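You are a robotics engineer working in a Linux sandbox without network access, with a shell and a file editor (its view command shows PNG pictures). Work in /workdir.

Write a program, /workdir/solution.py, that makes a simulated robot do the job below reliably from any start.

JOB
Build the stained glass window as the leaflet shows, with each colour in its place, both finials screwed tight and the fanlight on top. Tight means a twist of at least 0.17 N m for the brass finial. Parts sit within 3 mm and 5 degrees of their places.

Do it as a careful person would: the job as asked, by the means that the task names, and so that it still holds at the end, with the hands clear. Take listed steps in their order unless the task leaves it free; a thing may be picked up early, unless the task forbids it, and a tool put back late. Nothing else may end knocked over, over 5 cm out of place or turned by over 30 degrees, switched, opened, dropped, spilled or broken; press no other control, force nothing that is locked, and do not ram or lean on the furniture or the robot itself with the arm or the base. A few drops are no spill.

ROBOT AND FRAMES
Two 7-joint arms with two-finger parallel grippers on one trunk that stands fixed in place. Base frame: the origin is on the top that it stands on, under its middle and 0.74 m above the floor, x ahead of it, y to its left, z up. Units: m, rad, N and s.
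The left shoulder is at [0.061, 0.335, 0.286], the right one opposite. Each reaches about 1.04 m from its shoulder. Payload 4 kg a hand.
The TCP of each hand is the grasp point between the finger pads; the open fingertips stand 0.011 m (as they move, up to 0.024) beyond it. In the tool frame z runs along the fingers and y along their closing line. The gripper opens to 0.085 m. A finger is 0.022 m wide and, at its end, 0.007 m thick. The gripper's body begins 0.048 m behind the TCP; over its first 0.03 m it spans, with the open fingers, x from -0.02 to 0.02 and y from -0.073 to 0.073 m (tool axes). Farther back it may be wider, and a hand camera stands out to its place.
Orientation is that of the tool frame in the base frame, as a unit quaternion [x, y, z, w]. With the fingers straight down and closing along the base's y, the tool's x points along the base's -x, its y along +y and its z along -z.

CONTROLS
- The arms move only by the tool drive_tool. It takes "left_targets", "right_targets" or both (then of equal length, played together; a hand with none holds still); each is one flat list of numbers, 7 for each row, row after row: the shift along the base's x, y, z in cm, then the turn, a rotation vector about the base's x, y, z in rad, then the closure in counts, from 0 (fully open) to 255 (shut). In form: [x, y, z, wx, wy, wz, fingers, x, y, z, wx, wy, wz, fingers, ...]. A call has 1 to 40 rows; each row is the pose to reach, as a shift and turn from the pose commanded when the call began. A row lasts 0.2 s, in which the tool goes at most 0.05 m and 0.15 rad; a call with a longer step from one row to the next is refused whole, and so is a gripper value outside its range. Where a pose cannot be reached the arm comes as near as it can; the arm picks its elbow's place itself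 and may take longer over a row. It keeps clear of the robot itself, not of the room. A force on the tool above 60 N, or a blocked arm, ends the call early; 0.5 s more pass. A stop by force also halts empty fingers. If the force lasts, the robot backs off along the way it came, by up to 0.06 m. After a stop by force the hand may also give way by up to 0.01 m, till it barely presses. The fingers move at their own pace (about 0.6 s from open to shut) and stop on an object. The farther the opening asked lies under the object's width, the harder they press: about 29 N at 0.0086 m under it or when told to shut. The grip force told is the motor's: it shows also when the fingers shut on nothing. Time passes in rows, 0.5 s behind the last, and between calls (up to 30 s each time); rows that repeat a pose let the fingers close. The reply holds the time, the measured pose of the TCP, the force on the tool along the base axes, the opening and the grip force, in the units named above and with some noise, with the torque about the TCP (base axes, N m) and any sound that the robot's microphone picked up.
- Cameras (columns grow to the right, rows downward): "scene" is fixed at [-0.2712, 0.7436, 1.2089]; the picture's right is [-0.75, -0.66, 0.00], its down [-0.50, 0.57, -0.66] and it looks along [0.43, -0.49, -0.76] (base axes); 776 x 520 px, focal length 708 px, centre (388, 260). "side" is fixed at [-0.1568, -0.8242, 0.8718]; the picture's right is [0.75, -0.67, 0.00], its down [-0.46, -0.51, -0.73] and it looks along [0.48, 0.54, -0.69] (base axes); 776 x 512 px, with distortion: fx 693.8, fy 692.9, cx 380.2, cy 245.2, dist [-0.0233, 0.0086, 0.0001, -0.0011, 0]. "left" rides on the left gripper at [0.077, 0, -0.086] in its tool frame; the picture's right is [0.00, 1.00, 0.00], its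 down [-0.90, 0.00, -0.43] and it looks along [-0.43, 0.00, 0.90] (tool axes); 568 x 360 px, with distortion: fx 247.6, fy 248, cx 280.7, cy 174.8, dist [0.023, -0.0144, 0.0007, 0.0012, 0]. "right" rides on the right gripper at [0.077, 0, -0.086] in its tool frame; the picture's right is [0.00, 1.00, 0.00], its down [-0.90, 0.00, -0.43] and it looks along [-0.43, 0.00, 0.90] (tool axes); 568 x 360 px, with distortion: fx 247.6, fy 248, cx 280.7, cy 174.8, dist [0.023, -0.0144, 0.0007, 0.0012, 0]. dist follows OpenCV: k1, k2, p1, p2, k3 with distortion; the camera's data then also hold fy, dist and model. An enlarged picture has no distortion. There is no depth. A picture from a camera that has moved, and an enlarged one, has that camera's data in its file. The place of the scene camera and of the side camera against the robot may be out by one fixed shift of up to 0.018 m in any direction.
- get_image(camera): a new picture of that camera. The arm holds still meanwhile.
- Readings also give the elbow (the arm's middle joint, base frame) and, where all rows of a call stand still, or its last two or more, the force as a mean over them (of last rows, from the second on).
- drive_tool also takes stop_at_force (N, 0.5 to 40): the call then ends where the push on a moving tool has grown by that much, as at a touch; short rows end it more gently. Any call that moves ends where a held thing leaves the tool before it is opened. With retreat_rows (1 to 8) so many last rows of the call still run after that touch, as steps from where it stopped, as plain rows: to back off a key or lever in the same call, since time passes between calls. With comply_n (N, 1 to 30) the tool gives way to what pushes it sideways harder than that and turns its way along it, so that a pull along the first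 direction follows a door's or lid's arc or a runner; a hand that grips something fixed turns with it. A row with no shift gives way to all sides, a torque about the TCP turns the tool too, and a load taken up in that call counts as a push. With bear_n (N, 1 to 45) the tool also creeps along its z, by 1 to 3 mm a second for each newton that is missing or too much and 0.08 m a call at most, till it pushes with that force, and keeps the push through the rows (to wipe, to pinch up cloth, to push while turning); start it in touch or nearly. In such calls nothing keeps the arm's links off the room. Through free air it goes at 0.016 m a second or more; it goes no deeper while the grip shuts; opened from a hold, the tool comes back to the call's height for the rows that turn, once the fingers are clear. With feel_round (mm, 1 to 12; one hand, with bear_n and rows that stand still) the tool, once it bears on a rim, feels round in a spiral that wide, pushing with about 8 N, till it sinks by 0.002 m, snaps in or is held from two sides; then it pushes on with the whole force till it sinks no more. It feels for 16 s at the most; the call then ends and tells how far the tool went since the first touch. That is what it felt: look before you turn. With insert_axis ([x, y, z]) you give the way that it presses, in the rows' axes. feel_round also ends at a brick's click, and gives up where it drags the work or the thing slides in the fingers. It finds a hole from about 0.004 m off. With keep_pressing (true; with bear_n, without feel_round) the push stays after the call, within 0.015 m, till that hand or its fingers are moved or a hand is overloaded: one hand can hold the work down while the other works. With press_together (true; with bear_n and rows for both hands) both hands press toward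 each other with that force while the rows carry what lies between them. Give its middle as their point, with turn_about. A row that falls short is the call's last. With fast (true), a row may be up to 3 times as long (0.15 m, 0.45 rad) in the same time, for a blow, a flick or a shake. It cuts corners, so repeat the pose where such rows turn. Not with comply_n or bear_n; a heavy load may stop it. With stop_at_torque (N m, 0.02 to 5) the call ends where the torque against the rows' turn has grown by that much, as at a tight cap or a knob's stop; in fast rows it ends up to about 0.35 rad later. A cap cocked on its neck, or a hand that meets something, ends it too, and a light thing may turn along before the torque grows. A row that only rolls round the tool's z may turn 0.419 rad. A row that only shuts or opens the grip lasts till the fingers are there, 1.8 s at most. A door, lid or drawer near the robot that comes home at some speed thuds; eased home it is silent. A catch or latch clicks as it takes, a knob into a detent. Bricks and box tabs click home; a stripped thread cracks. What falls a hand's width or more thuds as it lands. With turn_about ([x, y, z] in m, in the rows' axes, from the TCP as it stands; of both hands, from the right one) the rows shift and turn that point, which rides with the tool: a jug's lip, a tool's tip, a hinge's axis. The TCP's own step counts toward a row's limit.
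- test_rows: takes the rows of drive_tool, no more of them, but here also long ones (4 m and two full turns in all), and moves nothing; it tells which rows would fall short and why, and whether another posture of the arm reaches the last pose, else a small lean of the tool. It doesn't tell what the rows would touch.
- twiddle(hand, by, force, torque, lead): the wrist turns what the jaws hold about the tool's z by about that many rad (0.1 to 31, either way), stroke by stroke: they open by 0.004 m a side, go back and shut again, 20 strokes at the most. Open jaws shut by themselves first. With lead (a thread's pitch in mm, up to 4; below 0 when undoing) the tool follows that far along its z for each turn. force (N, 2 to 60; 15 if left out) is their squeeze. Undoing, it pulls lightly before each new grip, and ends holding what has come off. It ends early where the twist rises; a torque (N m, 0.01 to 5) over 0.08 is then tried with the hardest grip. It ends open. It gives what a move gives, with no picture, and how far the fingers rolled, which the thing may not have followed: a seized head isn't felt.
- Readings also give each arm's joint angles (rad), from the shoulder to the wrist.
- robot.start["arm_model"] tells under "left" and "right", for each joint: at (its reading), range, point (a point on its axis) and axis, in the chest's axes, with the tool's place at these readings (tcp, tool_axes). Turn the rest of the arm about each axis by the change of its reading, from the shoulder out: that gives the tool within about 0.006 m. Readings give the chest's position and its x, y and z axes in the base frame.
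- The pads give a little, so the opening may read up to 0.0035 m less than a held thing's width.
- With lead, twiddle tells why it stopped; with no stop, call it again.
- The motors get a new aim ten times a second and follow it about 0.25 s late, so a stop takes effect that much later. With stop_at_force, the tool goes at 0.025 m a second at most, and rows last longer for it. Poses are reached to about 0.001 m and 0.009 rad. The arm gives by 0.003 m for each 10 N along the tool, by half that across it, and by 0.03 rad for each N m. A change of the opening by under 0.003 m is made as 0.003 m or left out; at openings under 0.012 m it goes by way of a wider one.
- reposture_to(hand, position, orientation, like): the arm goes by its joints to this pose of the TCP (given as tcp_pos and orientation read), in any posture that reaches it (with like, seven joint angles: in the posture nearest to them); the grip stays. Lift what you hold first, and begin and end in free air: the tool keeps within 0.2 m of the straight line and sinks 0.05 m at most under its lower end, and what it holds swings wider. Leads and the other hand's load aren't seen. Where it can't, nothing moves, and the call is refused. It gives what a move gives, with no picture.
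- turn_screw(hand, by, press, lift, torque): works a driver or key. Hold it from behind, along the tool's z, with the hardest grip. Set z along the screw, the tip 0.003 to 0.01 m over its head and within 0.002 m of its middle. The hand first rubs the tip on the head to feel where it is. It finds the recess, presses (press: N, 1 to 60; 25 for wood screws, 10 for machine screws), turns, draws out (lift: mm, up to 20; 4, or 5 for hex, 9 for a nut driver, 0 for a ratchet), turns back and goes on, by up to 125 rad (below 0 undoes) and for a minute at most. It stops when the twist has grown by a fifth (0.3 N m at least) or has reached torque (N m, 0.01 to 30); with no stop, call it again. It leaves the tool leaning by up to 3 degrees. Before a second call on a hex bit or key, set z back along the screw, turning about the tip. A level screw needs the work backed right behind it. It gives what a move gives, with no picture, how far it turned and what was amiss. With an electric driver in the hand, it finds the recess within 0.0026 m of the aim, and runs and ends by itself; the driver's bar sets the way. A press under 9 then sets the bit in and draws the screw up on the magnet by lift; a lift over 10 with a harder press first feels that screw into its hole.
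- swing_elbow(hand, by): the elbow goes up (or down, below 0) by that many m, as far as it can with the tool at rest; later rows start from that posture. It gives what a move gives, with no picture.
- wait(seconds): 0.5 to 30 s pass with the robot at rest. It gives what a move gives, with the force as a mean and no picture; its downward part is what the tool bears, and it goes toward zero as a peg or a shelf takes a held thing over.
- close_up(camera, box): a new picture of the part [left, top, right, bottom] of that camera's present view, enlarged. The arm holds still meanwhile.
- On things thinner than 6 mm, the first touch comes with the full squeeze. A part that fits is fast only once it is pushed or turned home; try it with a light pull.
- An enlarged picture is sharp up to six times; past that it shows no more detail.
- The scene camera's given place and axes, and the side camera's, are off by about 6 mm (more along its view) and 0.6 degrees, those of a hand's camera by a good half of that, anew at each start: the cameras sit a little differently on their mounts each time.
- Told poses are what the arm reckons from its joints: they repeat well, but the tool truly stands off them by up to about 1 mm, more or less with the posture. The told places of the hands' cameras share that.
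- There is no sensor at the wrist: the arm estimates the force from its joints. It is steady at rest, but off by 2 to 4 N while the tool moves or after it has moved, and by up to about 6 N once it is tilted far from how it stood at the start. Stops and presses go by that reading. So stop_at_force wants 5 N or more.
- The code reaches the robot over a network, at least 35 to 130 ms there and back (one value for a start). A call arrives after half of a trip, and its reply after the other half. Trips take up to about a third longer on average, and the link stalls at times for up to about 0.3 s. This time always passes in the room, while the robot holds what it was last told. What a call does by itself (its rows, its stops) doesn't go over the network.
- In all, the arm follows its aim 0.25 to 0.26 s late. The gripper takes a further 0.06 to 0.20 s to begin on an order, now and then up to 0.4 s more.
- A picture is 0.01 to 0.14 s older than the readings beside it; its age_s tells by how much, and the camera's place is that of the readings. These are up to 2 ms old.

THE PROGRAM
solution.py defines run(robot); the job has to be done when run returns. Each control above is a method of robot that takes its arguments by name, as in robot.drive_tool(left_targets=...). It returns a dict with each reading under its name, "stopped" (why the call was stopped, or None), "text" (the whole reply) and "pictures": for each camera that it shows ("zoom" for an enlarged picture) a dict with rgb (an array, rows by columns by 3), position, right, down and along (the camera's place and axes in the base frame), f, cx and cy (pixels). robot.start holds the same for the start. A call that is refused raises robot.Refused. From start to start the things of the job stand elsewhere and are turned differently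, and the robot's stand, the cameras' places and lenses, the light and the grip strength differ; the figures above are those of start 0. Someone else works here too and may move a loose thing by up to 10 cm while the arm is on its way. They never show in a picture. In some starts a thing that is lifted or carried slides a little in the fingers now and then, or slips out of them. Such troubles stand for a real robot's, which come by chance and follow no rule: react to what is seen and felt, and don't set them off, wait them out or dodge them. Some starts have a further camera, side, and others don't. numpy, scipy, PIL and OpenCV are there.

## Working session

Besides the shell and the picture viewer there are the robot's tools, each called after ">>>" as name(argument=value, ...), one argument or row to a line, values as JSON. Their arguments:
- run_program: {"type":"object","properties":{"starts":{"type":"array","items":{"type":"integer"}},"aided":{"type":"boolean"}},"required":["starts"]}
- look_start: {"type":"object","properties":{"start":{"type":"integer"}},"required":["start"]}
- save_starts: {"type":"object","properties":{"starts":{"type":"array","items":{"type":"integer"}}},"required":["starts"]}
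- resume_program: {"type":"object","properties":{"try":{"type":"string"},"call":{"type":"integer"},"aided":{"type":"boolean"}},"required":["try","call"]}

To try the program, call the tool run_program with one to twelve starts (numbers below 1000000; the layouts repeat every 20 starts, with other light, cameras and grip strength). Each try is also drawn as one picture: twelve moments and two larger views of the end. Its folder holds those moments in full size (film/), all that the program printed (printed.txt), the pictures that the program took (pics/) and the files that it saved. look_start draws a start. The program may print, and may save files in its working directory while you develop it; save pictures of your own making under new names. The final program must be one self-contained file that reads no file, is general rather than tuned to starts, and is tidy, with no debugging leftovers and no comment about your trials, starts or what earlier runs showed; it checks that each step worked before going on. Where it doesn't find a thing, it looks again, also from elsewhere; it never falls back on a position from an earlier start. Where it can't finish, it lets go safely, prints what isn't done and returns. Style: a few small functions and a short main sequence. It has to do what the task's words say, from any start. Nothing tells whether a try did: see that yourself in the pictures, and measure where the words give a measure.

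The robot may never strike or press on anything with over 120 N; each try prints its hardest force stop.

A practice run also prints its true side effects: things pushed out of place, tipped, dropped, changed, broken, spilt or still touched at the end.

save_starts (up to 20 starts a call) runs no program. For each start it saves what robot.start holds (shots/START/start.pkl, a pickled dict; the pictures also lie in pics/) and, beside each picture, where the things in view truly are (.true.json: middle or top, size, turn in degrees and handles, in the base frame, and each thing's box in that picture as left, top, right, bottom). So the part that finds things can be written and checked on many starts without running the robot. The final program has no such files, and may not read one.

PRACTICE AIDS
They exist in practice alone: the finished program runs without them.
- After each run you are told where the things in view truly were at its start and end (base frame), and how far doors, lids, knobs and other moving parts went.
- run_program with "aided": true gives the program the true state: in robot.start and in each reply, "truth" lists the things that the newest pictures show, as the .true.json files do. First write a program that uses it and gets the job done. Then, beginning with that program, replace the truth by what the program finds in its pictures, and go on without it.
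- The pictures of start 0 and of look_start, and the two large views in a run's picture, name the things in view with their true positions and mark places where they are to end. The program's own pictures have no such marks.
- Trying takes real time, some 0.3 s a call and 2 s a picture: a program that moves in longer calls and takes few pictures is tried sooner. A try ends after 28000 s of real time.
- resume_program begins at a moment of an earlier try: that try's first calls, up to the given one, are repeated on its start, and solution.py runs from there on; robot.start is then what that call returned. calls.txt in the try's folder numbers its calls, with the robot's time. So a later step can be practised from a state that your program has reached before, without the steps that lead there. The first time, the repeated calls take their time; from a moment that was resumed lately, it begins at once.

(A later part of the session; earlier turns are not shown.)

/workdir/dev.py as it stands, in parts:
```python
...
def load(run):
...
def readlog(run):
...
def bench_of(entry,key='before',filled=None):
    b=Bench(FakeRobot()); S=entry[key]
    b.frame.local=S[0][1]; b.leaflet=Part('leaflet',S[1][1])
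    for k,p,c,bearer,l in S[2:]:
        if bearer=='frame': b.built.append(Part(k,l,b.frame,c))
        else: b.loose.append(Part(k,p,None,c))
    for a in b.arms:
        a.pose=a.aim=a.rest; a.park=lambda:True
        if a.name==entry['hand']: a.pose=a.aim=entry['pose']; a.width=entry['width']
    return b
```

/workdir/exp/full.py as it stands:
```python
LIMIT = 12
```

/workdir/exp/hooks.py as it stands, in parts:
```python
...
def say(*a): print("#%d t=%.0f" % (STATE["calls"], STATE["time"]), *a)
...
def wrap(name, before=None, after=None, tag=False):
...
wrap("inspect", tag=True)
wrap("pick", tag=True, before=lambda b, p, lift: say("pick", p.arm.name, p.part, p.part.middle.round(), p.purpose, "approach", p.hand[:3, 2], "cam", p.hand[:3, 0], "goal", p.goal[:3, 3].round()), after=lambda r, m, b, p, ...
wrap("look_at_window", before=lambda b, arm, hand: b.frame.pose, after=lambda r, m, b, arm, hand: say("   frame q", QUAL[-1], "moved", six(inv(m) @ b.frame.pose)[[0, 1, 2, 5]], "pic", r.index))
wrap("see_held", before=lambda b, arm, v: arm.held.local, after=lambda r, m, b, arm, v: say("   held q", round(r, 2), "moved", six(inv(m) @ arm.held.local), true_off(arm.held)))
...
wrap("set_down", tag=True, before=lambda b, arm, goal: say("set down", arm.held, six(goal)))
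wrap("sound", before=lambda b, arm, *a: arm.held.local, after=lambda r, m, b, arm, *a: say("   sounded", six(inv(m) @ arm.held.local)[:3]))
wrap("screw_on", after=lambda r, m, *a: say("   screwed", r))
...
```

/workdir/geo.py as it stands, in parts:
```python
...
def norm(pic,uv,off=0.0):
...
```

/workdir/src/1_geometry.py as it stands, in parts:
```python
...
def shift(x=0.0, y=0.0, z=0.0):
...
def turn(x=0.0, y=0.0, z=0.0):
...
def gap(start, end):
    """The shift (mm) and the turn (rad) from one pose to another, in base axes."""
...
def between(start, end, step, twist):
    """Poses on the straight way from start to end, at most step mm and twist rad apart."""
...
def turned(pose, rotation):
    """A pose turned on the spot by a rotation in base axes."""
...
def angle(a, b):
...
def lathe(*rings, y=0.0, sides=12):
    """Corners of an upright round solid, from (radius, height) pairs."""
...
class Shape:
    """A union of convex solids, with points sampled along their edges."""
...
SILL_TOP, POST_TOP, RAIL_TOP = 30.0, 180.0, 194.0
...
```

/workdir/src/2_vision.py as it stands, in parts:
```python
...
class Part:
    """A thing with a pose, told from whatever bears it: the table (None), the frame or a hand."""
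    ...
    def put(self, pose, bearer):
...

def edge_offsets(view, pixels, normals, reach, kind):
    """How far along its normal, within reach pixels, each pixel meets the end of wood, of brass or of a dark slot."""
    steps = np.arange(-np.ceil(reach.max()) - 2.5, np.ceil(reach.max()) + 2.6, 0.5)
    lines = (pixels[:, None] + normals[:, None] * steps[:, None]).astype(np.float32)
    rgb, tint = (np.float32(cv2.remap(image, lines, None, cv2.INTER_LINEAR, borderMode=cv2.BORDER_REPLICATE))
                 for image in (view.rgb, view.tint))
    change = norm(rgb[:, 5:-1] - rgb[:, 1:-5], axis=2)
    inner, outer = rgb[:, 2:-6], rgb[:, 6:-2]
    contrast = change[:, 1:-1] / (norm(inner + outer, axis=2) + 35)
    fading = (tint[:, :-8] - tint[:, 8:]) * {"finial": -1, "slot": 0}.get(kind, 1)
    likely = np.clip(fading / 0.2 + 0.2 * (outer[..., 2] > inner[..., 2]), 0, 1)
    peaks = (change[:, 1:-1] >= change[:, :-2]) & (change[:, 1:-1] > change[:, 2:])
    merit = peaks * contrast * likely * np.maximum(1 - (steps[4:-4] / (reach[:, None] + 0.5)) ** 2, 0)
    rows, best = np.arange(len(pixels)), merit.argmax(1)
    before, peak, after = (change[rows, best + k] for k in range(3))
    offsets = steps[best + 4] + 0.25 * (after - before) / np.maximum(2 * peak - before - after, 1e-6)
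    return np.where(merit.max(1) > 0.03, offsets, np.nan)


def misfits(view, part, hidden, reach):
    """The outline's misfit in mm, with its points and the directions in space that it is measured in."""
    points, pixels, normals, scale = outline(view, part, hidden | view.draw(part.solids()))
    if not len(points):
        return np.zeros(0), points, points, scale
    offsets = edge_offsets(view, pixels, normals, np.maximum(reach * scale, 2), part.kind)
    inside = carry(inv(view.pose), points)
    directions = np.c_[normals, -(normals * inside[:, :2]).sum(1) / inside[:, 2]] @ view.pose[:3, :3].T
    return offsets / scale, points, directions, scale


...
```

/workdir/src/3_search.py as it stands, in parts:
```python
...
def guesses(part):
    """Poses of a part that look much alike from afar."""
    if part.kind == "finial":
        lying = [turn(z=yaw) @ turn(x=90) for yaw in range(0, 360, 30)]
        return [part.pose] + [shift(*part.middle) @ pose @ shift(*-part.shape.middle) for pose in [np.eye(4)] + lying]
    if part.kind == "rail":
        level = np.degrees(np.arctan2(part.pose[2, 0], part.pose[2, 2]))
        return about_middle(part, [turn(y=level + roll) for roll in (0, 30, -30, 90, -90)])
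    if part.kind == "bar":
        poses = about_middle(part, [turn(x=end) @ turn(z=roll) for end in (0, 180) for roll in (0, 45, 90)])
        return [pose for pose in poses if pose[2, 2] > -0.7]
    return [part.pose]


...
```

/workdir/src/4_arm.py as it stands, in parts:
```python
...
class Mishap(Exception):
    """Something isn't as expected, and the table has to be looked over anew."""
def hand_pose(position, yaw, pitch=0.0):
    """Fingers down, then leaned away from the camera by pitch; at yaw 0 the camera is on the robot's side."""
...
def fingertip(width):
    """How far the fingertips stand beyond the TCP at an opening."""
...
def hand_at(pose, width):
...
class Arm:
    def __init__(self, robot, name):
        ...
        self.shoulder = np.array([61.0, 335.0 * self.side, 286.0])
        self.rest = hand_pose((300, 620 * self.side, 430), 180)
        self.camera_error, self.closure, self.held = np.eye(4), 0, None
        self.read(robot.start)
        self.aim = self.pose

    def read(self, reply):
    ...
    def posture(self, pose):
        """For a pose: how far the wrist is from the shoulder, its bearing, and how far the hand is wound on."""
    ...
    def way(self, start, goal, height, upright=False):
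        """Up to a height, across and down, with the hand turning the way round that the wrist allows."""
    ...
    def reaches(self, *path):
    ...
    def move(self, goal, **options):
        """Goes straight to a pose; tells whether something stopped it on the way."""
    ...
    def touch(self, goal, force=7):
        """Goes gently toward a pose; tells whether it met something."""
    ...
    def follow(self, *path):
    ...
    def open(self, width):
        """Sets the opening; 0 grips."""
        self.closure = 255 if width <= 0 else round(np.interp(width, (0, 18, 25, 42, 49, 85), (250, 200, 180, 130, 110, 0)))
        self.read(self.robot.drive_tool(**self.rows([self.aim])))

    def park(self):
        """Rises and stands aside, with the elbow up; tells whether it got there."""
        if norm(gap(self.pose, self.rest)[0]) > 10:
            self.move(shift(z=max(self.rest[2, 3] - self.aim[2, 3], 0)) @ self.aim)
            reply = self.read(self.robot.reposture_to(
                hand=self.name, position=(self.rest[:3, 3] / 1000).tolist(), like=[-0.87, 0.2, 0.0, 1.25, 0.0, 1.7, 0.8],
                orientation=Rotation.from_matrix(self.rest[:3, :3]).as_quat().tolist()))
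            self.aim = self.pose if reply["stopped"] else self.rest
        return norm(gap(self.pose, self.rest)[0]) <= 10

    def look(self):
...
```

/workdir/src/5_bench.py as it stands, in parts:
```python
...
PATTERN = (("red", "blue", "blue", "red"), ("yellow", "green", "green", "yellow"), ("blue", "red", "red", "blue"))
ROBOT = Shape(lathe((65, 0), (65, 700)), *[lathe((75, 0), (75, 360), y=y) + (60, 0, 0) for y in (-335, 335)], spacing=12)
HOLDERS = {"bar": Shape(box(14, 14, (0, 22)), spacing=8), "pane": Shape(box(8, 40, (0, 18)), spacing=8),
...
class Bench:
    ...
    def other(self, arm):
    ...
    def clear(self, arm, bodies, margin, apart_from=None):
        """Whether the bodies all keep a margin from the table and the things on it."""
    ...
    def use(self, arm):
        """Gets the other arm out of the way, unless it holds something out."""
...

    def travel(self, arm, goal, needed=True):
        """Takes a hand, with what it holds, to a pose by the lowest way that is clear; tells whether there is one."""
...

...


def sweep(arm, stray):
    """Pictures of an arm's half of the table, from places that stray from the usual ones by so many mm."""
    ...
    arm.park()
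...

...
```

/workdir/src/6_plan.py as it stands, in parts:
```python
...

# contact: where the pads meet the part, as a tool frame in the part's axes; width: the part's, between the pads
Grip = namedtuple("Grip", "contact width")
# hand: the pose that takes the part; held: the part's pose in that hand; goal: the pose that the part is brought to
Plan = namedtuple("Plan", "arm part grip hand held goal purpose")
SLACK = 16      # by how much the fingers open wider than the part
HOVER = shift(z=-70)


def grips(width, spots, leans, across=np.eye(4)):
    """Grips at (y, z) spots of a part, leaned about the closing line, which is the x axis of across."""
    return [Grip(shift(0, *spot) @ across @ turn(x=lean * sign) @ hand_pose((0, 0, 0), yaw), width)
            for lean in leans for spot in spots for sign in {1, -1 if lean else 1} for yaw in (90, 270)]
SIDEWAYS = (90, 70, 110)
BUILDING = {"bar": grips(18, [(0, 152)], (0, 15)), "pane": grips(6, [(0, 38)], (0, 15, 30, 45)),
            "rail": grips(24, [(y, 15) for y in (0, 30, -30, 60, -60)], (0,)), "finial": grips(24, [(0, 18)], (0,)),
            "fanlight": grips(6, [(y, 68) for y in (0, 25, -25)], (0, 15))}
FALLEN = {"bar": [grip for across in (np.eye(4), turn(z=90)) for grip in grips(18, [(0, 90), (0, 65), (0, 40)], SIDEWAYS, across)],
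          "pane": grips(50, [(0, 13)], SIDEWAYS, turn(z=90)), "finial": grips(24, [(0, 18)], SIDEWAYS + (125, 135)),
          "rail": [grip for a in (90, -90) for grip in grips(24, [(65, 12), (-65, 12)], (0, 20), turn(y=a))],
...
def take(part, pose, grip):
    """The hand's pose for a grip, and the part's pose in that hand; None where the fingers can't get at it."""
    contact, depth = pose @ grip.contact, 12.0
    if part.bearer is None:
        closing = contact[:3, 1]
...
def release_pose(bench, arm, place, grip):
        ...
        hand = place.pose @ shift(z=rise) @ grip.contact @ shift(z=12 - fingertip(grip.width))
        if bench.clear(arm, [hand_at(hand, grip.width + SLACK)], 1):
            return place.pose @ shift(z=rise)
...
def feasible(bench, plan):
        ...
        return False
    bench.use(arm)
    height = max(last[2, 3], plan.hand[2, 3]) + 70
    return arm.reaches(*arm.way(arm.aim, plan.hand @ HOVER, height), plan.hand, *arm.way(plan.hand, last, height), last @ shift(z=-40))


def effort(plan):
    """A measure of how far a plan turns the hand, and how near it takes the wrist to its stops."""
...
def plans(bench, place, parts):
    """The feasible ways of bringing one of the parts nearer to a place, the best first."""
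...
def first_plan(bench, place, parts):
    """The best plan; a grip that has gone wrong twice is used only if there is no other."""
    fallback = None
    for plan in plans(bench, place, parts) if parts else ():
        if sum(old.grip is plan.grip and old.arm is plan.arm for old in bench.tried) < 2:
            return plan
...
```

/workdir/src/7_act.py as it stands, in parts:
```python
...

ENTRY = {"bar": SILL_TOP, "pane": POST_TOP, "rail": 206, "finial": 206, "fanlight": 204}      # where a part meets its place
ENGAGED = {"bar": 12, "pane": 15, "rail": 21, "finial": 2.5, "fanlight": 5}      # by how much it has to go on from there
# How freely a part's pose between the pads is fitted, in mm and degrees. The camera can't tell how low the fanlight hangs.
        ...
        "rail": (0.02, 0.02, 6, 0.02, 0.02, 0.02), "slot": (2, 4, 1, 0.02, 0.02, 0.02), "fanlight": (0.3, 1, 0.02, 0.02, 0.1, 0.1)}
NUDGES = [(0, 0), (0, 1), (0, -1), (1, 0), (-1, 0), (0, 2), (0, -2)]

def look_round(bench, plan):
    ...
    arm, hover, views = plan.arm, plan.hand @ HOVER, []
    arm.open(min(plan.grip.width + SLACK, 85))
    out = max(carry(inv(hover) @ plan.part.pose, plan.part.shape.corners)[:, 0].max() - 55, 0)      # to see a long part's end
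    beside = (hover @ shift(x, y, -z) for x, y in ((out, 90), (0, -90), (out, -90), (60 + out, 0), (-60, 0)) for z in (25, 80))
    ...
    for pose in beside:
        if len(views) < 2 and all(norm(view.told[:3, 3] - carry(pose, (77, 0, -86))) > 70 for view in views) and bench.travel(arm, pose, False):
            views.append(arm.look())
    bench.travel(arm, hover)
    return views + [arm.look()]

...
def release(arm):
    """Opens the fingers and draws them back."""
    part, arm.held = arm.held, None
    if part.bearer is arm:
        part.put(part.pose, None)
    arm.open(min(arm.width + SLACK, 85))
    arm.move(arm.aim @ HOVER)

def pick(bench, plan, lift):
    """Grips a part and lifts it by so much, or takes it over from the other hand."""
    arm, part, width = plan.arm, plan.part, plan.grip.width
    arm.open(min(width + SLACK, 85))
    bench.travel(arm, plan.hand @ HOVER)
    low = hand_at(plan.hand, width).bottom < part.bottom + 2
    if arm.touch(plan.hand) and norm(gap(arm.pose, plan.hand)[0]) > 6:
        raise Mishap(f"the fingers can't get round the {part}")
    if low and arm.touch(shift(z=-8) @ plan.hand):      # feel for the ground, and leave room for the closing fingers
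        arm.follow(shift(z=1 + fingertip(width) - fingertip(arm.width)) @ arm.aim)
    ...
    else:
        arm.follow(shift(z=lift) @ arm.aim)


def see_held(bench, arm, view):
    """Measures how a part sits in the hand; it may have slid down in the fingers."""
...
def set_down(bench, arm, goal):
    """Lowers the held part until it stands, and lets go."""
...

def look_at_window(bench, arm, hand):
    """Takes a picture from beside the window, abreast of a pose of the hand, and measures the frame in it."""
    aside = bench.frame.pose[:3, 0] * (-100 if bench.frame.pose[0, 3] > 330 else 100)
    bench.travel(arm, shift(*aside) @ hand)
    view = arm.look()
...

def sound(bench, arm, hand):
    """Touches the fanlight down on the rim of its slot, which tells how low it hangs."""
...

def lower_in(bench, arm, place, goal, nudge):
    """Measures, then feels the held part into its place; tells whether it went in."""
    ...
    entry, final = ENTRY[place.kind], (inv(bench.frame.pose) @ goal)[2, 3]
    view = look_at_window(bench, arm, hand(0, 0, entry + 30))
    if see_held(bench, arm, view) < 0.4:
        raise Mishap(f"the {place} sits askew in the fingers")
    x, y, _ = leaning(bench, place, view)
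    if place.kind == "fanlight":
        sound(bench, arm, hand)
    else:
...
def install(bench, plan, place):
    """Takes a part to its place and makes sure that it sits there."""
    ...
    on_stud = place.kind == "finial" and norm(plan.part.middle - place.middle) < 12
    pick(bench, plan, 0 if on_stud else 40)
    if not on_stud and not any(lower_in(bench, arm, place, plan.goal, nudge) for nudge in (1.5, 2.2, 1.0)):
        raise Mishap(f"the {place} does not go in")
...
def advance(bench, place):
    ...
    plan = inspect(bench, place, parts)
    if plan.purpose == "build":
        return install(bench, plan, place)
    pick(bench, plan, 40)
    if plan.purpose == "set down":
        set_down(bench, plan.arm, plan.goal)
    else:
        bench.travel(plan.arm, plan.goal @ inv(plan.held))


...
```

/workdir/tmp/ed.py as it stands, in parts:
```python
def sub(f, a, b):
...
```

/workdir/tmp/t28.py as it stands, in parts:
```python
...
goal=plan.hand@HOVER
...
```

View /workdir/start0/pics/000_side.png

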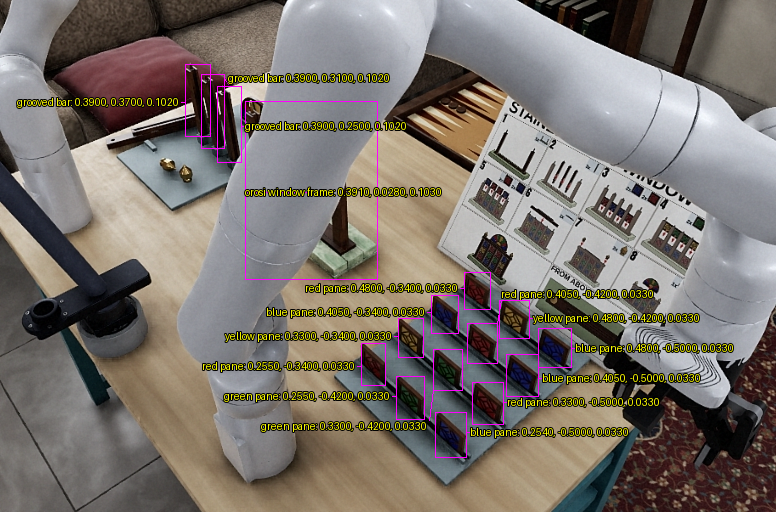

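```bash
cd /workdir && mkdir -p old/src_v3 && cp src/*.py old/src_v3/ && cat tmp/ed.py && cat > tmp/e30.py <<'E'
from ed import sub
# held parts: no tint test
sub('src/2_vision.py','''def edge_offsets(view, pixels, normals, reach, kind):
    """How far along its normal, within reach pixels, each pixel meets the end of wood, of brass or of a dark slot."""''',
'''def edge_offsets(view, pixels, normals, reach, part):
    """How far along its normal, within reach pixels, each pixel meets the end of a part's wood or brass."""''')
sub('src/2_vision.py','''    fading = (tint[:, :-8] - tint[:, 8:]) * {"finial": -1, "slot": 0}.get(kind, 1)
''','''    shadowed = not isinstance(part.bearer, Arm)      # only the tint tells a part from its shadow
    fading = (tint[:, :-8] - tint[:, 8:]) * (-1 if part.kind == "finial" else shadowed)
''')
sub('src/2_vision.py','np.maximum(reach * scale, 2), part.kind)','np.maximum(reach * scale, 2), part)')
# leaning fanlight
sub('src/3_search.py','''    return [part.pose]


def best_fit''','''    return [part.pose @ turn(y=lean) for lean in ((0, 8, -8) if part.kind == "fanlight" else (0,))]


def best_fit''')
# arm
sub('src/4_arm.py','''255 if width <= 0 else round(np.interp(width, (0, 18, 25, 42, 49, 85), (250, 200, 180, 130, 110, 0)))''','''max(round(255 - 3 * width), 0)''')
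sub('src/4_arm.py','''        self.rest = hand_pose((300, 620 * self.side, 430), 180)
''','')
sub('src/4_arm.py','''        """Rises and stands aside, with the elbow up; tells whether it got there."""
        if norm(gap(self.pose, self.rest)[0]) > 10:
            self.move(shift(z=max(self.rest[2, 3] - self.aim[2, 3], 0)) @ self.aim)
            reply = self.read(self.robot.reposture_to(
                hand=self.name, position=(self.rest[:3, 3] / 1000).tolist(), like=[-0.87, 0.2, 0.0, 1.25, 0.0, 1.7, 0.8],
                orientation=Rotation.from_matrix(self.rest[:3, :3]).as_quat().tolist()))
            self.aim = self.pose if reply["stopped"] else self.rest
        return norm(gap(self.pose, self.rest)[0]) <= 10
''','''        """Rises and stands aside with the elbow up, over the table if laden; tells whether it got there."""
        rest = hand_pose((400, 300 * self.side, 450) if self.held else (300, 620 * self.side, 430), 180)
        if norm(gap(self.pose, rest)[0]) > 10:
            self.move(shift(z=max(rest[2, 3] - self.aim[2, 3], 0)) @ self.aim)
            reply = self.read(self.robot.reposture_to(
                hand=self.name, position=(rest[:3, 3] / 1000).tolist(), like=[-0.6, 0.2, 0.0, 1.25, 0.0, 1.7, 0.8],
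                orientation=Rotation.from_matrix(rest[:3, :3]).as_quat().tolist()))
            self.aim = self.pose if reply["stopped"] else rest
        return norm(gap(self.pose, rest)[0]) <= 10
''')
# bench
sub('src/5_bench.py','''ROBOT = Shape(lathe((65, 0), (65, 700)), *[lathe((75, 0), (75, 360), y=y) + (60, 0, 0) for y in (-335, 335)], spacing=12)''',
'''ROBOT = Shape(lathe((65, 0), (65, 700)), *[lathe(*rings, y=y) + (60, 0, 0) for y in (-335, 335)
                                           for rings in (((50, 0), (50, 200)), ((75, 200), (75, 360)))], spacing=12)''')
s=open('src/5_bench.py').read()
a=s.index('    def travel(self'); b=s.index('def sweep')
s=s[:a]+'''    def routes(self, arm, start, goal, width, load=None):
        """The clear ways for a hand from one pose to another, the lowest first; load is a part and its pose in the hand."""
        def keeps(poses, margin):
            bodies = (body for pose in poses for body in [hand_at(pose, width)] + ([Part(load[0].kind, pose @ load[1])] if load else []))
            return self.clear(arm, bodies, margin, load and load[0])

        margin = next((m for m in (20, 10, 4) if keeps((start, goal), m + 2)), -2)
        heights = [0, *np.arange(max(start[2, 3], goal[2, 3]), 470, 30)]
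        for upright, height in itertools.product((False, True) if min(-start[2, 2], -goal[2, 2]) < 0.95 else (False,), heights):
            path = arm.way(start, goal, height, upright)
            if keeps([pose for a, b in zip([start] + path, path) for pose in between(a, b, 25, 0.2)], margin):
                yield path

    def go(self, arm, goal, *onward):
        """Takes a hand, with what it holds, to a pose from which it can reach onward; tells whether there is a way."""
        for path in self.routes(arm, arm.aim, goal, arm.width, arm.held and (arm.held, arm.held.local)):
            if arm.reaches(*path, *onward):
                arm.follow(*path)
                return True
        return False

    def travel(self, arm, goal, *onward):
        """Goes to a pose, if need be from a fresh posture."""
        if not (self.go(arm, goal, *onward) or arm.park() and self.go(arm, goal, *onward)):
            raise Mishap(f"the {arm.name} arm has no clear way")


'''+s[b:]
open('src/5_bench.py','w').write(s)
# plan
sub('src/6_plan.py','''# contact: where the pads meet the part, as a tool frame in the part's axes; width: the part's, between the pads
Grip = namedtuple("Grip", "contact width")''','''# contact: where the pads meet the part, as a tool frame in its axes; width: the part's there; opening: the fingers' beforehand
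Grip = namedtuple("Grip", "contact width opening")''')
sub('src/6_plan.py','''SLACK = 16      # by how much the fingers open wider than the part
''','')
sub('src/6_plan.py','''def grips(width, spots, leans, across=np.eye(4)):''','''def grips(width, spots, leans, across=np.eye(4), slack=16):''')
sub('src/6_plan.py','''hand_pose((0, 0, 0), yaw), width)''','''hand_pose((0, 0, 0), yaw), width, min(width + slack, 85))''')
sub('src/6_plan.py','''(0, 15, 30, 45)),''','''(0, 15, 30, 45, 55)),''')
sub('src/6_plan.py','''for y in (0, 25, -25)], (0, 15))}''','''for y in (0, 25, -25)], (0, 15), slack=40)}''')
sub('src/6_plan.py','''"pane": grips(50, [(0, 13)], SIDEWAYS, turn(z=90)),''','''"pane": grips(50, [(0, 13)], SIDEWAYS + (130, 145), turn(z=90)),''')
sub('src/6_plan.py','''    contact, depth = pose @ grip.contact, 12.0
''','''    if part.kind == "fanlight" and part.bearer is None and pose[2, 2] > 0.97:      # the closing fingers stand it up
        pose = turned(pose, Rotation.align_vectors([(0, 0, 1)], [pose[:3, 2]])[0])
    contact, depth = pose @ grip.contact, 12.0
''')
sub('src/6_plan.py','hand_at(hand, grip.width + SLACK)','hand_at(hand, grip.opening)')
sub('src/6_plan.py','min(plan.grip.width + SLACK, 85)','plan.grip.opening')
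sub('src/6_plan.py','''    bench.use(arm)
    height = max(last[2, 3], plan.hand[2, 3]) + 70
    return arm.reaches(*arm.way(arm.aim, plan.hand @ HOVER, height), plan.hand, *arm.way(plan.hand, last, height), last @ shift(z=-40))
''','''    bench.use(arm)
    lifted, over = shift(z=40) @ plan.hand, shift(z=max(ENTRY[plan.part.kind] - plan.goal[2, 3], 0) * (plan.purpose == "build") + 30) @ last
    coming = next(bench.routes(arm, arm.aim, plan.hand @ HOVER, width), None)
    going = coming and next(bench.routes(arm, lifted, over, plan.grip.width, (plan.part, plan.held)), None)
    return bool(going) and arm.reaches(*coming, plan.hand, lifted, *going, last, last @ shift(z=-40))
''')
sub('src/6_plan.py','''HOVER = shift(z=-70)
''','''HOVER = shift(z=-70)
ENTRY = {"bar": SILL_TOP, "pane": POST_TOP, "rail": 206, "finial": 206, "fanlight": 204}      # where a part meets its place
''')
sub('src/6_plan.py','''    """The best plan; a grip that has gone wrong twice is used only if there is no other."""''','''    """The best plan; one that comes at a part as two failed ones did is used only if there is no other."""''')
sub('src/6_plan.py','''        if sum(old.grip is plan.grip and old.arm is plan.arm for old in bench.tried) < 2:''',
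'''        if sum(norm(gap(old.hand, plan.hand)[0]) < 15 and angle(old.hand[:3, 2], plan.hand[:3, 2]) < 12 for old in bench.tried) < 2:''')
# act
f='src/7_act.py'
sub(f,'''ENTRY = {"bar": SILL_TOP, "pane": POST_TOP, "rail": 206, "finial": 206, "fanlight": 204}      # where a part meets its place
''','')
sub(f,'''# by how much it has to go on from there''','''# by how much a part has to go past its entry''')
sub(f,'''NUDGES =''','''RIM = {"bar": (0, 18), "fanlight": (6, 0)}      # from a place to where the part can be stood beside it
NUDGES =''')
sub(f,'''    arm.open(min(plan.grip.width + SLACK, 85))
''','''    arm.open(plan.grip.opening)
''')
sub(f,'bench.travel(arm, pose, False)','bench.go(arm, pose)')
sub(f,'''    bench.travel(arm, hover)
''','''    bench.travel(arm, hover, plan.hand)
''')
sub(f,'''    """Opens the fingers and draws them back."""
    part, arm.held = arm.held, None
''','''    """Opens the fingers, at first just a little so that the part settles between them, and draws them back."""
    part, arm.held, width = arm.held, None, arm.width
''')
sub(f,'''    arm.open(min(arm.width + SLACK, 85))
''','''    arm.open(width + 4)
    arm.open(width + 16)
''')
sub(f,'''    """Grips a part and lifts it by so much, or takes it over from the other hand."""''','''    """Grips a part and lifts it by so much, or takes it over from the other hand; tells whether the fingers got round it."""''')
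sub(f,'''    arm.open(min(width + SLACK, 85))
    bench.travel(arm, plan.hand @ HOVER)
    low = hand_at(plan.hand, width).bottom < part.bottom + 2
    if arm.touch(plan.hand) and norm(gap(arm.pose, plan.hand)[0]) > 6:
        raise Mishap(f"the fingers can't get round the {part}")
''','''    arm.open(plan.grip.opening)
    bench.travel(arm, plan.hand @ HOVER, plan.hand)
    low, depth = hand_at(plan.hand, width).bottom < part.bottom + 2, fingertip(width) - (plan.held @ plan.grip.contact)[2, 3]
    if arm.touch(plan.hand) and norm(gap(arm.pose, plan.hand)[0]) > (depth - 1 if low else 6):
        arm.follow(plan.hand @ HOVER)
        return False
''')
sub(f,'''        arm.follow(shift(z=lift) @ arm.aim)
''','''        arm.follow(shift(z=lift) @ arm.aim)
    return True
''')
sub(f,'''def look_at_window(bench, arm, hand):''','''def look_at_window(bench, arm, hand, *onward):''')
sub(f,'''    bench.travel(arm, shift(*aside) @ hand)''','''    bench.travel(arm, shift(*aside) @ hand, *onward)''')
s=open(f).read()
a=s.index('def sound('); b=s.index('def lower_in')
s=s[:a]+'''def sound(arm, rim):
    """Stands the held part on the rim of its place, where the hand should be at this pose, to tell how low it hangs."""
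    arm.follow(shift(z=28) @ rim)
    if arm.touch(shift(z=-15) @ rim):
        arm.held.put(shift(z=rim[2, 3] - 0.5 - arm.pose[2, 3]) @ arm.held.pose, arm)
    arm.follow(shift(z=10) @ arm.aim)


'''+s[b:]
open(f,'w').write(s)
sub(f,'''look_at_window(bench, arm, hand(0, 0, entry + 30))
    if see_held(bench, arm, view) < 0.4:''','''look_at_window(bench, arm, hand(0, 0, entry + 30), hand(0, 0, entry + 30), hand(0, 0, final))
    if see_held(bench, arm, view) < 0.3:''')
sub(f,'''    if place.kind == "fanlight":
        sound(bench, arm, hand)''','''    if place.kind in RIM:
        sound(arm, hand(*RIM[place.kind], entry))''')
sub(f,'''    pick(bench, plan, 0 if on_stud else 40)
''','''    if not pick(bench, plan, 0 if on_stud else 40):
        return
''')
sub(f,'''    if plan.purpose == "build":
        return install(bench, plan, place)
    pick(bench, plan, 40)
    if plan.purpose == "set down":
        set_down(bench, plan.arm, plan.goal)
    else:
        bench.travel(plan.arm, plan.goal @ inv(plan.held))
''','''    if plan.purpose == "build":
        install(bench, plan, place)
    elif pick(bench, plan, 40):
        if plan.purpose == "set down":
            set_down(bench, plan.arm, plan.goal)
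        else:
            bench.travel(plan.arm, plan.goal @ inv(plan.held))
''')
h='exp/hooks.py'
sub(h,'''wrap("look_at_window", before=lambda b, arm, hand: b.frame.pose, after=lambda r, m, b, arm, hand:''','''wrap("look_at_window", before=lambda b, *a: b.frame.pose, after=lambda r, m, b, *a:''')
sub(h,'''wrap("sound", before=lambda b, arm, *a: arm.held.local, after=lambda r, m, b, arm, *a:''','''wrap("sound", before=lambda arm, *a: arm.held.local, after=lambda r, m, arm, *a:''')
sub(h,'''say("picked w=%.1f" % p.arm.width))''','''say("picked w=%.1f" % p.arm.width, "off plan", (inv(p.held) @ p.part.local)[:3, 3]) if r else print("fingers blocked"))''')
sub('dev.py','a.pose=a.aim=a.rest; a.park=lambda:True','a.rest=hand_pose((300,620*a.side,430),180); a.pose=a.aim=a.rest; a.park=lambda:True')
E
PYTHONPATH=tmp python3 tmp/e30.py && time ./py tmp/t28.py | head -1; cat > tmp/t29.py <<'E'
from dev import *
import time
L=readlog('020_start7'); b=bench_of(L[176],'after')
for a in b.arms: a.pose=a.aim=a.rest
for col,place in (('red',b.open_places[13]),('blue',b.open_places[14])):
  part=[p for p in b.loose if p.colour==col]; t=time.time()
  for plan in itertools.islice(plans(b,place,part),8):
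    print(place,plan.arm.name,plan.purpose,plan.hand[:3,3],plan.hand[:3,2],plan.hand[:3,0],round(time.time()-t,1))
E
./py tmp/t29.py
```

```text
def sub(f, a, b):
    f='/workdir/'+f; s=open(f).read(); assert s.count(a)==1, (f,a,s.count(a)); open(f,'w').write(s.replace(a,b))
left set down [ 268.7    23.97   25.44 -169.16  -55.48   -8.42] [ 0.08  0.06 -1.  ] [0.8  0.59 0.1 ]
red pane right build [ 163.65 -322.36   34.59] [-0.03 -0.86 -0.51] [-0.01 -0.51  0.86] 0.4
red pane right build [ 162.96 -337.4    49.9 ] [-0.02 -0.7  -0.71] [-0.02 -0.71  0.7 ] 1.2
red pane right build [ 162.96 -337.4    49.9 ] [-0.02 -0.7  -0.71] [-0.02 -0.71  0.7 ] 1.6
red pane right build [ 162.43 -355.59   48.12] [ 0.02  0.82 -0.57] [0.02 0.56 0.83] 2.5
red pane right build [ 163.   -336.05   48.32] [-0.02 -0.81 -0.58] [-0.02 -0.58  0.81] 2.8
red pane right build [ 163.   -336.05   48.32] [-0.02 -0.81 -0.58] [-0.02 -0.58  0.81] 3.1
red pane left build [ 163.65 -322.36   34.59] [-0.03 -0.86 -0.51] [-0.01 -0.51  0.86] 3.8
red pane left build [ 162.96 -337.4    49.9 ] [-0.02 -0.7  -0.71] [-0.02 -0.71  0.7 ] 4.5
blue pane right build [ 165.6  -509.02   55.33] [ 0.    0.27 -0.96] [-0.01 -0.96 -0.27] 0.2
blue pane right build [ 165.6  -509.02   55.33] [ 0.    0.27 -0.96] [0.01 0.96 0.27] 0.4
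blue pane right build [ 165.6  -509.02   55.33] [ 0.    0.27 -0.96] [0.01 0.96 0.27] 0.5
blue pane right build [ 165.6  -509.02   55.33] [ 0.    0.27 -0.96] [-0.01 -0.96 -0.27] 0.7
blue pane right build [ 165.58 -511.88   54.1 ] [ 0.    0.51 -0.86] [-0.01 -0.86 -0.51] 0.8
blue pane right build [ 165.58 -511.88   54.1 ] [ 0.    0.51 -0.86] [0.01 0.86 0.51] 0.9
blue pane right build [ 165.58 -511.88   54.1 ] [ 0.    0.51 -0.86] [0.01 0.86 0.51] 1.3
blue pane right build [ 165.58 -511.88   54.1 ] [ 0.    0.51 -0.86] [-0.01 -0.86 -0.51] 1.4
real	0m12.306s
user	0m11.663s
sys	0m0.205s
```

```bash
cd /workdir && echo "LIMIT = 8" > exp/full.py && ./mk full
```

```text
(no output)
```

>>> run_program(
  starts=[7,0,3,9,11,5],
)

```text
start 7: the program ran to its end; ended at 1249 s after 1028 calls; force stops 0; side effects: none; picture: runs/021_start7/film.png
truly, at the start (base frame, m): orosi window frame middle [0.28, 0.02, 0.103], turned -90.0 degrees; grooved bar middle [0.29, 0.37, 0.102], turned -90.0 degrees; grooved bar middle [0.29, 0.31, 0.102], turned -90.0 degrees; grooved bar middle [0.29, 0.25, 0.102], turned -90.0 degrees; red pane middle [0.316, -0.423, 0.033], turned -90.0 degrees; blue pane middle [0.317, -0.503, 0.033], turned -90.0 degrees; blue pane middle [0.392, -0.502, 0.033], turned -90.0 degrees; red pane middle [0.391, -0.342, 0.033], turned -90.0 degrees; yellow pane middle [0.241, -0.343, 0.033], turned -90.0 degrees; green pane middle [0.166, -0.424, 0.033], turned -90.0 degrees; green pane middle [0.241, -0.423, 0.033], turned -90.0 degrees; yellow pane middle [0.391, -0.422, 0.033], turned -90.0 degrees; blue pane middle [0.316, -0.343, 0.033], turned -90.0 degrees; red pane middle [0.165, -0.344, 0.033], turned -90.0 degrees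; red pane middle [0.242, -0.503, 0.033], turned -90.0 degrees; blue pane middle [0.167, -0.504, 0.033], turned -90.0 degrees
truly, at the end (base frame, m): orosi window frame middle [0.28, 0.02, 0.103], turned -90.0 degrees; grooved bar middle [0.28, 0.02, 0.1], turned -90.0 degrees; grooved bar middle [0.28, 0.081, 0.1], turned -90.0 degrees; grooved bar middle [0.28, -0.041, 0.1], turned -90.0 degrees; red pane middle [0.28, -0.011, 0.155], turned -90.0 degrees; blue pane middle [0.28, 0.05, 0.055], turned -90.0 degrees; blue pane middle [0.28, -0.011, 0.055], turned -90.0 degrees; red pane middle [0.28, 0.111, 0.055], turned -90.0 degrees; yellow pane middle [0.28, 0.112, 0.105], turned -90.0 degrees; green pane middle [0.28, 0.05, 0.105], turned -90.0 degrees; green pane middle [0.28, -0.011, 0.105], turned -91.0 degrees; yellow pane middle [0.28, -0.072, 0.105], turned -90.0 degrees; blue pane middle [0.28, -0.071, 0.155], turned -90.0 degrees; red pane middle [0.157, -0.345, 0.033], turned -88.0 degrees; red pane middle [0.28, -0.072, 0.055], turned -90.0 degrees; blue pane middle [0.161, -0.505, 0.033], turned -89.0 degrees

start 0: the program ran to its end; ended at 1336 s after 855 calls; force stops 0; side effects: none; picture: runs/021_start0/film.png
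truly, at the start (base frame, m): orosi window frame middle [0.391, 0.028, 0.103], turned -90.0 degrees; grooved bar middle [0.39, 0.37, 0.102], turned -90.0 degrees; grooved bar middle [0.39, 0.31, 0.102], turned -90.0 degrees; grooved bar middle [0.39, 0.25, 0.102], turned -90.0 degrees; red pane middle [0.405, -0.42, 0.033], turned -90.0 degrees; blue pane middle [0.405, -0.5, 0.033], turned -90.0 degrees; blue pane middle [0.48, -0.5, 0.033], turned -90.0 degrees; red pane middle [0.48, -0.34, 0.033], turned -90.0 degrees; yellow pane middle [0.33, -0.34, 0.033], turned -90.0 degrees; green pane middle [0.255, -0.42, 0.033], turned -90.0 degrees; green pane middle [0.33, -0.42, 0.033], turned -90.0 degrees; yellow pane middle [0.48, -0.42, 0.033], turned -90.0 degrees; blue pane middle [0.405, -0.34, 0.033], turned -90.0 degrees; red pane middle [0.255, -0.34, 0.033], turned -90.0 degrees; red pane middle [0.33, -0.5, 0.033], turned -90.0 degrees; blue pane middle [0.254, -0.5, 0.033], turned -90.0 degrees
truly, at the end (base frame, m): orosi window frame middle [0.39, 0.028, 0.103], turned -90.0 degrees; grooved bar middle [0.391, 0.028, 0.099], turned -90.0 degrees; grooved bar middle [0.391, 0.089, 0.099], turned -90.0 degrees; grooved bar middle [0.391, -0.033, 0.099], turned -90.0 degrees; red pane middle [0.39, 0.12, 0.055], turned -90.0 degrees; blue pane middle [0.39, 0.059, 0.055], turned -90.0 degrees; blue pane middle [0.391, 0.119, 0.155], turned -90.0 degrees; red pane middle [0.391, -0.003, 0.155], turned -90.0 degrees; yellow pane middle [0.391, -0.064, 0.105], turned -90.0 degrees; green pane middle [0.391, 0.058, 0.105], turned -90.0 degrees; green pane middle [0.391, -0.003, 0.105], turned -90.0 degrees; yellow pane middle [0.391, 0.119, 0.105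], turned -90.0 degrees; blue pane middle [0.391, -0.063, 0.155], turned -90.0 degrees; red pane middle [0.391, 0.058, 0.155], turned -90.0 degrees; red pane middle [0.39, -0.064, 0.055], turned -90.0 degrees; blue pane middle [0.39, -0.003, 0.055], turned -90.0 degrees

start 3: the program ran to its end; ended at 1365 s after 916 calls; force stops 0; side effects: none; picture: runs/021_start3/film.png
truly, at the start (base frame, m): orosi window frame middle [0.38, 0.02, 0.103], turned -90.0 degrees; grooved bar middle [0.39, 0.37, 0.102], turned -90.0 degrees; grooved bar middle [0.39, 0.31, 0.102], turned -90.0 degrees; grooved bar middle [0.39, 0.25, 0.102], turned -90.0 degrees; red pane middle [0.405, -0.42, 0.033], turned -90.0 degrees; blue pane middle [0.405, -0.5, 0.033], turned -90.0 degrees; blue pane middle [0.48, -0.5, 0.033], turned -90.0 degrees; red pane middle [0.48, -0.34, 0.033], turned -90.0 degrees; yellow pane middle [0.33, -0.34, 0.033], turned -90.0 degrees; green pane middle [0.255, -0.42, 0.033], turned -90.0 degrees; green pane middle [0.33, -0.42, 0.033], turned -90.0 degrees; yellow pane middle [0.48, -0.42, 0.033], turned -90.0 degrees; blue pane middle [0.405, -0.34, 0.033], turned -90.0 degrees; red pane middle [0.255, -0.34, 0.033], turned -90.0 degrees; red pane middle [0.33, -0.5, 0.033], turned -90.0 degrees; blue pane middle [0.254, -0.5, 0.033], turned -90.0 degrees
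truly, at the end (base frame, m): orosi window frame middle [0.38, 0.02, 0.103], turned -90.0 degrees; grooved bar middle [0.38, -0.041, 0.099], turned -90.0 degrees; grooved bar middle [0.38, 0.081, 0.099], turned -90.0 degrees; grooved bar middle [0.38, 0.02, 0.099], turned -90.0 degrees; red pane middle [0.38, -0.01, 0.155], turned -90.0 degrees; blue pane middle [0.379, 0.05, 0.055], turned -90.0 degrees; blue pane middle [0.379, -0.071, 0.155], turned -90.0 degrees; red pane middle [0.38, 0.112, 0.055], turned -90.0 degrees; yellow pane middle [0.38, -0.071, 0.105], turned -90.0 degrees; green pane middle [0.379, 0.05, 0.105], turned -90.0 degrees; green pane middle [0.38, -0.011, 0.105], turned -90.0 degrees; yellow pane middle [0.38, 0.111, 0.105], turned -90.0 degrees; blue pane middle [0.379, 0.111, 0.155], turned -90.0 degrees; red pane middle [0.379, 0.05, 0.155], turned -90.0 degrees; red pane middle [0.38, -0.072, 0.055], turned -90.0 degrees; blue pane middle [0.379, -0.01, 0.055], turned -90.0 degrees

start 9: the program ran to its end; ended at 2098 s after 1481 calls; force stops 0; side effects: none; picture: runs/021_start9/film.png
truly, at the start (base frame, m): orosi window frame middle [0.38, 0.02, 0.103], turned -90.0 degrees; grooved bar middle [0.39, 0.37, 0.102], turned -90.0 degrees; grooved bar middle [0.39, 0.31, 0.102], turned -90.0 degrees; grooved bar middle [0.39, 0.25, 0.102], turned -90.0 degrees; red pane middle [0.405, -0.42, 0.033], turned -90.0 degrees; blue pane middle [0.405, -0.5, 0.033], turned -90.0 degrees; blue pane middle [0.48, -0.5, 0.033], turned -90.0 degrees; red pane middle [0.48, -0.34, 0.033], turned -90.0 degrees; yellow pane middle [0.33, -0.34, 0.033], turned -90.0 degrees; green pane middle [0.255, -0.42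, 0.033], turned -90.0 degrees; green pane middle [0.33, -0.42, 0.033], turned -90.0 degrees; yellow pane middle [0.48, -0.42, 0.033], turned -90.0 degrees; blue pane middle [0.405, -0.34, 0.033], turned -90.0 degrees; red pane middle [0.255, -0.34, 0.033], turned -90.0 degrees; red pane middle [0.33, -0.5, 0.033], turned -90.0 degrees; blue pane middle [0.254, -0.5, 0.033], turned -90.0 degrees
truly, at the end (base frame, m): orosi window frame middle [0.47, -0.06, 0.103], turned -106.0 degrees; grooved bar middle [0.47, -0.06, 0.099], turned -106.0 degrees; grooved bar middle [0.487, -0.002, 0.099], turned -106.0 degrees; grooved bar middle [0.452, -0.119, 0.099], turned -106.0 degrees; red pane middle [0.46, -0.089, 0.155], turned -106.0 degrees; blue pane middle [0.478, -0.031, 0.055], turned 73.0 degrees; blue pane middle [0.46, -0.089, 0.055], turned -106.0 degrees; red pane middle [0.444, -0.148, 0.055], turned -107.0 degrees; yellow pane middle [0.443, -0.148, 0.105], turned -107.0 degrees; green pane middle [0.478, -0.031, 0.105], turned -106.0 degrees; green pane middle [0.46, -0.089, 0.105], turned -106.0 degrees; yellow pane middle [0.495, 0.027, 0.105], turned -107.0 degrees; blue pane middle [0.495, 0.027, 0.155], turned -107.0 degrees; red pane middle [0.478, -0.031, 0.155], turned -106.0 degrees; red pane middle [0.496, 0.028, 0.055], turned -107.0 degrees; blue pane middle [0.443, -0.147, 0.155], turned -107.0 degrees

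start 11: the program ran to its end; ended at 1758 s after 1302 calls; force stops 0; side effects: none; picture: runs/021_start11/film.png
truly, at the start (base frame, m): orosi window frame middle [0.387, 0.02, 0.103], turned -89.0 degrees; grooved bar middle [0.39, 0.37, 0.102], turned -90.0 degrees; grooved bar middle [0.39, 0.31, 0.102], turned -90.0 degrees; grooved bar middle [0.39, 0.25, 0.102], turned -90.0 degrees; red pane middle [0.405, -0.42, 0.033], turned -90.0 degrees; blue pane middle [0.405, -0.5, 0.033], turned -90.0 degrees; blue pane middle [0.48, -0.5, 0.033], turned -90.0 degrees; red pane middle [0.48, -0.34, 0.033], turned -90.0 degrees; yellow pane middle [0.33, -0.34, 0.033], turned -90.0 degrees; green pane middle [0.255, -0.42, 0.033], turned -90.0 degrees; green pane middle [0.33, -0.42, 0.033], turned -90.0 degrees; yellow pane middle [0.48, -0.42, 0.033], turned -90.0 degrees; blue pane middle [0.405, -0.34, 0.033], turned -90.0 degrees; red pane middle [0.255, -0.34, 0.033], turned -90.0 degrees; red pane middle [0.33, -0.5, 0.033], turned -90.0 degrees; blue pane middle [0.254, -0.5, 0.033], turned -90.0 degrees
truly, at the end (base frame, m): orosi window frame middle [0.387, 0.02, 0.103], turned -90.0 degrees; grooved bar middle [0.386, 0.081, 0.1], turned -89.0 degrees; grooved bar middle [0.387, 0.02, 0.099], turned -90.0 degrees; grooved bar middle [0.387, -0.041, 0.099], turned -90.0 degrees; red pane middle [0.387, -0.011, 0.155], turned -89.0 degrees; blue pane middle [0.388, -0.072, 0.155], turned -90.0 degrees; blue pane middle [0.387, 0.05, 0.055], turned -89.0 degrees; red pane middle [0.387, -0.072, 0.055], turned -90.0 degrees; yellow pane middle [0.387, -0.072, 0.105], turned -90.0 degrees; green pane middle [0.386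, 0.05, 0.105], turned -89.0 degrees; green pane middle [0.387, -0.011, 0.105], turned -89.0 degrees; yellow pane middle [0.386, 0.111, 0.105], turned -89.0 degrees; blue pane middle [0.386, 0.112, 0.155], turned -90.0 degrees; red pane middle [0.387, 0.05, 0.155], turned -90.0 degrees; red pane middle [0.386, 0.112, 0.055], turned -90.0 degrees; blue pane middle [0.387, -0.011, 0.055], turned -89.0 degrees

start 5: the program ran to its end; ended at 2207 s after 1761 calls; force stops 1, the hardest at 84 N; side effects: none; picture: runs/021_start5/film.png
truly, at the start (base frame, m): orosi window frame middle [0.38, 0.02, 0.103], turned -90.0 degrees; grooved bar middle [0.39, 0.37, 0.102], turned -90.0 degrees; grooved bar middle [0.39, 0.31, 0.102], turned -90.0 degrees; grooved bar middle [0.39, 0.25, 0.102], turned -90.0 degrees; red pane middle [0.405, -0.42, 0.033], turned -90.0 degrees; blue pane middle [0.405, -0.5, 0.033], turned -90.0 degrees; blue pane middle [0.48, -0.5, 0.033], turned -90.0 degrees; red pane middle [0.48, -0.34, 0.033], turned -90.0 degrees; yellow pane middle [0.33, -0.34, 0.033], turned -90.0 degrees; green pane middle [0.255, -0.42, 0.033], turned -90.0 degrees; green pane middle [0.33, -0.42, 0.033], turned -90.0 degrees; yellow pane middle [0.48, -0.42, 0.033], turned -90.0 degrees; blue pane middle [0.405, -0.34, 0.033], turned -90.0 degrees; red pane middle [0.255, -0.34, 0.033], turned -90.0 degrees; red pane middle [0.33, -0.5, 0.033], turned -90.0 degrees; blue pane middle [0.254, -0.5, 0.033], turned -90.0 degrees
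truly, at the end (base frame, m): orosi window frame middle [0.378, -0.154, 0.103], turned -101.0 degrees; grooved bar middle [0.389, -0.095, 0.099], turned -101.0 degrees; grooved bar middle [0.378, -0.154, 0.099], turned -101.0 degrees; grooved bar middle [0.366, -0.214, 0.099], turned -101.0 degrees; red pane middle [0.372, -0.184, 0.155], turned -101.0 degrees; blue pane middle [0.396, -0.065, 0.155], turned -101.0 degrees; blue pane middle [0.372, -0.184, 0.055], turned -101.0 degrees; red pane middle [0.396, -0.065, 0.055], turned -101.0 degrees; yellow pane middle [0.361, -0.244, 0.105], turned -101.0 degrees; green pane middle [0.384, -0.125, 0.105], turned -101.0 degrees; green pane middle [0.372, -0.184, 0.105], turned 79.0 degrees; yellow pane middle [0.396, -0.065, 0.105], turned -101.0 degrees; blue pane middle [0.361, -0.244, 0.155], turned -102.0 degrees; red pane middle [0.383, -0.124, 0.155], turned -101.0 degrees; red pane middle [0.36, -0.244, 0.055], turned -101.0 degrees; blue pane middle [0.384, -0.124, 0.055], turned -102.0 degrees
```

```bash
cd /workdir; ./sm 021 2
```

```text
021_start0 t=1326 snd0.26 ba s5 snd4.51 ba snd0.24 ba pa pa s21 pa pa pa pa pa pa pa pa pa pa ra fi fi:set down fi snd-0.89 fa BUILT real 2268 MB 259 cpu 232
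021_start3 t=1356 s11 snd9.71 ba1 s8 snd6.91 ba s13 snd12.42 ba1 s5 pa pa pa pa pa pa s6 pa pa pa pa pa pa ! ! ra fi:set down fi fi snd-1.47 fa BUILT real 2260 MB 250 cpu 230
      #659 t=780 inspected rail q 0.94 moved [-0. 0. 0.] turned 0 0 up [ 0.03 -0. 1. ] pics 109 114
      #660 t=780 pick left rail [344. 367. 20.] build approach [ 0. 0. -1.] cam [-0.06 -1. -0. ] goal [380. 20. 180.]
   !! fingers blocked
      #675 t=794 inspected rail q 0.95 moved [-0.2 -0.1 -0.2] turned 0 0 up [ 0.03 -0. 1. ] pics 115 117
      #676 t=794 pick left rail [344. 367. 20.] build approach [ 0. 0. -1.] cam [-0.06 -1. -0. ] goal [380. 20. 180.]
   !! fingers blocked
021_start5 t=2197 s8 snd6.18 ba snd1.03 ba snd1.4 ba pa pa pa pa pa pa pa pa pa pa pa pa ra fi fi:set down ! fi:set down ! fi:set down ! fi:set down ! fi:set down ! fi:set down ! fi:set down ! fi:set down fi snd-1.17 faX snd0.22 faX snd0.12 fa1 BUILT real 3629 MB 250 cpu 730
      #736 t=1066 inspected finial q 0.96 moved [-0. 0.1 0. ] turned 1 2 up [-0.26 -0.97 -0.02] pics 119 127
      #739 t=1078 pick left finial [204. 376. 12.] set down approach [-0.15 -0.53 -0.84] cam [ 0.23 0.8 -0.55] goal [510. 81. 12.]
   !! fingers blocked
      #757 t=1133 inspected finial q 0.9 moved [0.2 0.6 0.5] turned 1 1 up [-0.27 -0.96 -0.01] pics 128 130
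      #760 t=1142 pick left finial [205. 377. 12.] set down approach [-0.16 -0.55 -0.82] cam [ 0.23 0.79 -0.57] goal [510. 81. 12.]
   !! fingers blocked
      #1503 t=1738 set down finial [509.74 -39.48 12.18 90. 0. 0. ]
      #1511 t=1752 ==== place finial [125. 194.]
   !! the right arm was held up on its way
021_start7 t=1236 snd0.54 ba snd1.13 ba snd0.24 ba pa pa pa pa pa pa pa ! pa pa pa ! ! ! ! ! ! ! ! real 1990 MB 267 cpu 328
      #464 t=576 drive_tool ['right hand out of reach, approached as far as the arm can: row 1 (row 1: joint 1, 7 at its end (1 is at the shoulder); short by 0.011 m and 0.0 rad)']
      #465 t=577 drive_tool ['right hand out of reach, approached as far as the arm can: row 1 (row 1: joint 1, 7 at its end (1 is at the shoulder); short by 0.009 m and 0.0 rad)']
   !! the right arm was held up on its way
      #632 t=777 filled q 0.77
      #632 t=777 ==== place red pane [ 30.25 130. ]
   !! no red pane is found within reach
      #700 t=855 finial [219. 370. 19.] up [ 0.81 -0.59 0.01] 0.86
      #700 t=855 ==== place red pane [ 30.25 130. ]
   !! no red pane is found within reach
   !! ENOUGH
021_start9 t=2088 snd0.2 ba snd0.58 ba snd0.45 ba pa pa pa pa pa s16 pa pa pa pa pa s11 paX paX paX ! pa pa ra fi:set down fi:set down fi ! ! fi:set down fi:set down s4 fi snd0.06 fa3 BUILT real 3213 MB 259 cpu 460
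      #630 t=762 lean [-0.84 -0.36]
      #653 t=785 NOT IN [-0.77 -1. 80.07]
   !! the red pane does not go in
      #945 t=1422 ==== place finial [125. 194.]
      #966 t=1447 inspected finial q 0.15 moved [0. 0. 0.] turned 0 0 up [-0.31 0.95 0. ] pics 155 155
   !! the finial is not where it was
      #1030 t=1524 ==== place finial [125. 194.]
      #1074 t=1563 inspected finial q 0.15 moved [0. 0. 0.] turned 0 0 up [-0.28 0.96 -0.01] pics 174 174
   !! the finial is not where it was
021_start11 t=1758 snd0.04 ba snd-1.01 ba s11 snd9.91 ba pa pa s6 pa s7 pa pa pa pa pa pa pa pa pa raX raX ra2 fi:set down fi:set down fi fi:set down ! ! ! ! ! ! ! ! ! real 2633 MB 255 cpu 333
      #838 t=1202 set down finial [516.72 82.07 12.07 -90. 0. 0. ]
      #841 t=1207 drive_tool stopped in row 7 (left hand): the held thing left the tool; the comman ['heard: thud']
   !! the finial slipped out of the fingers
      #917 t=1305 inspected finial q 0.66 moved [-2. 1.2 -6.3] turned 46 2 up [ 0.85 -0.25 0.47] pics 148 150
      #928 t=1315 inspected finial q 0.95 moved [-4.3 -1.8 -0. ] turned 164 164 up [-0.8 0. -0.6] pics 148 153
   !! no finial is found within reach
      #992 t=1396 finial [265. 288. 19.] up [-0.77 -0. -0.64] 0.87
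      #992 t=1396 ==== place finial [125. 194.]
   !! no finial is found within reach
   !! ENOUGH
```

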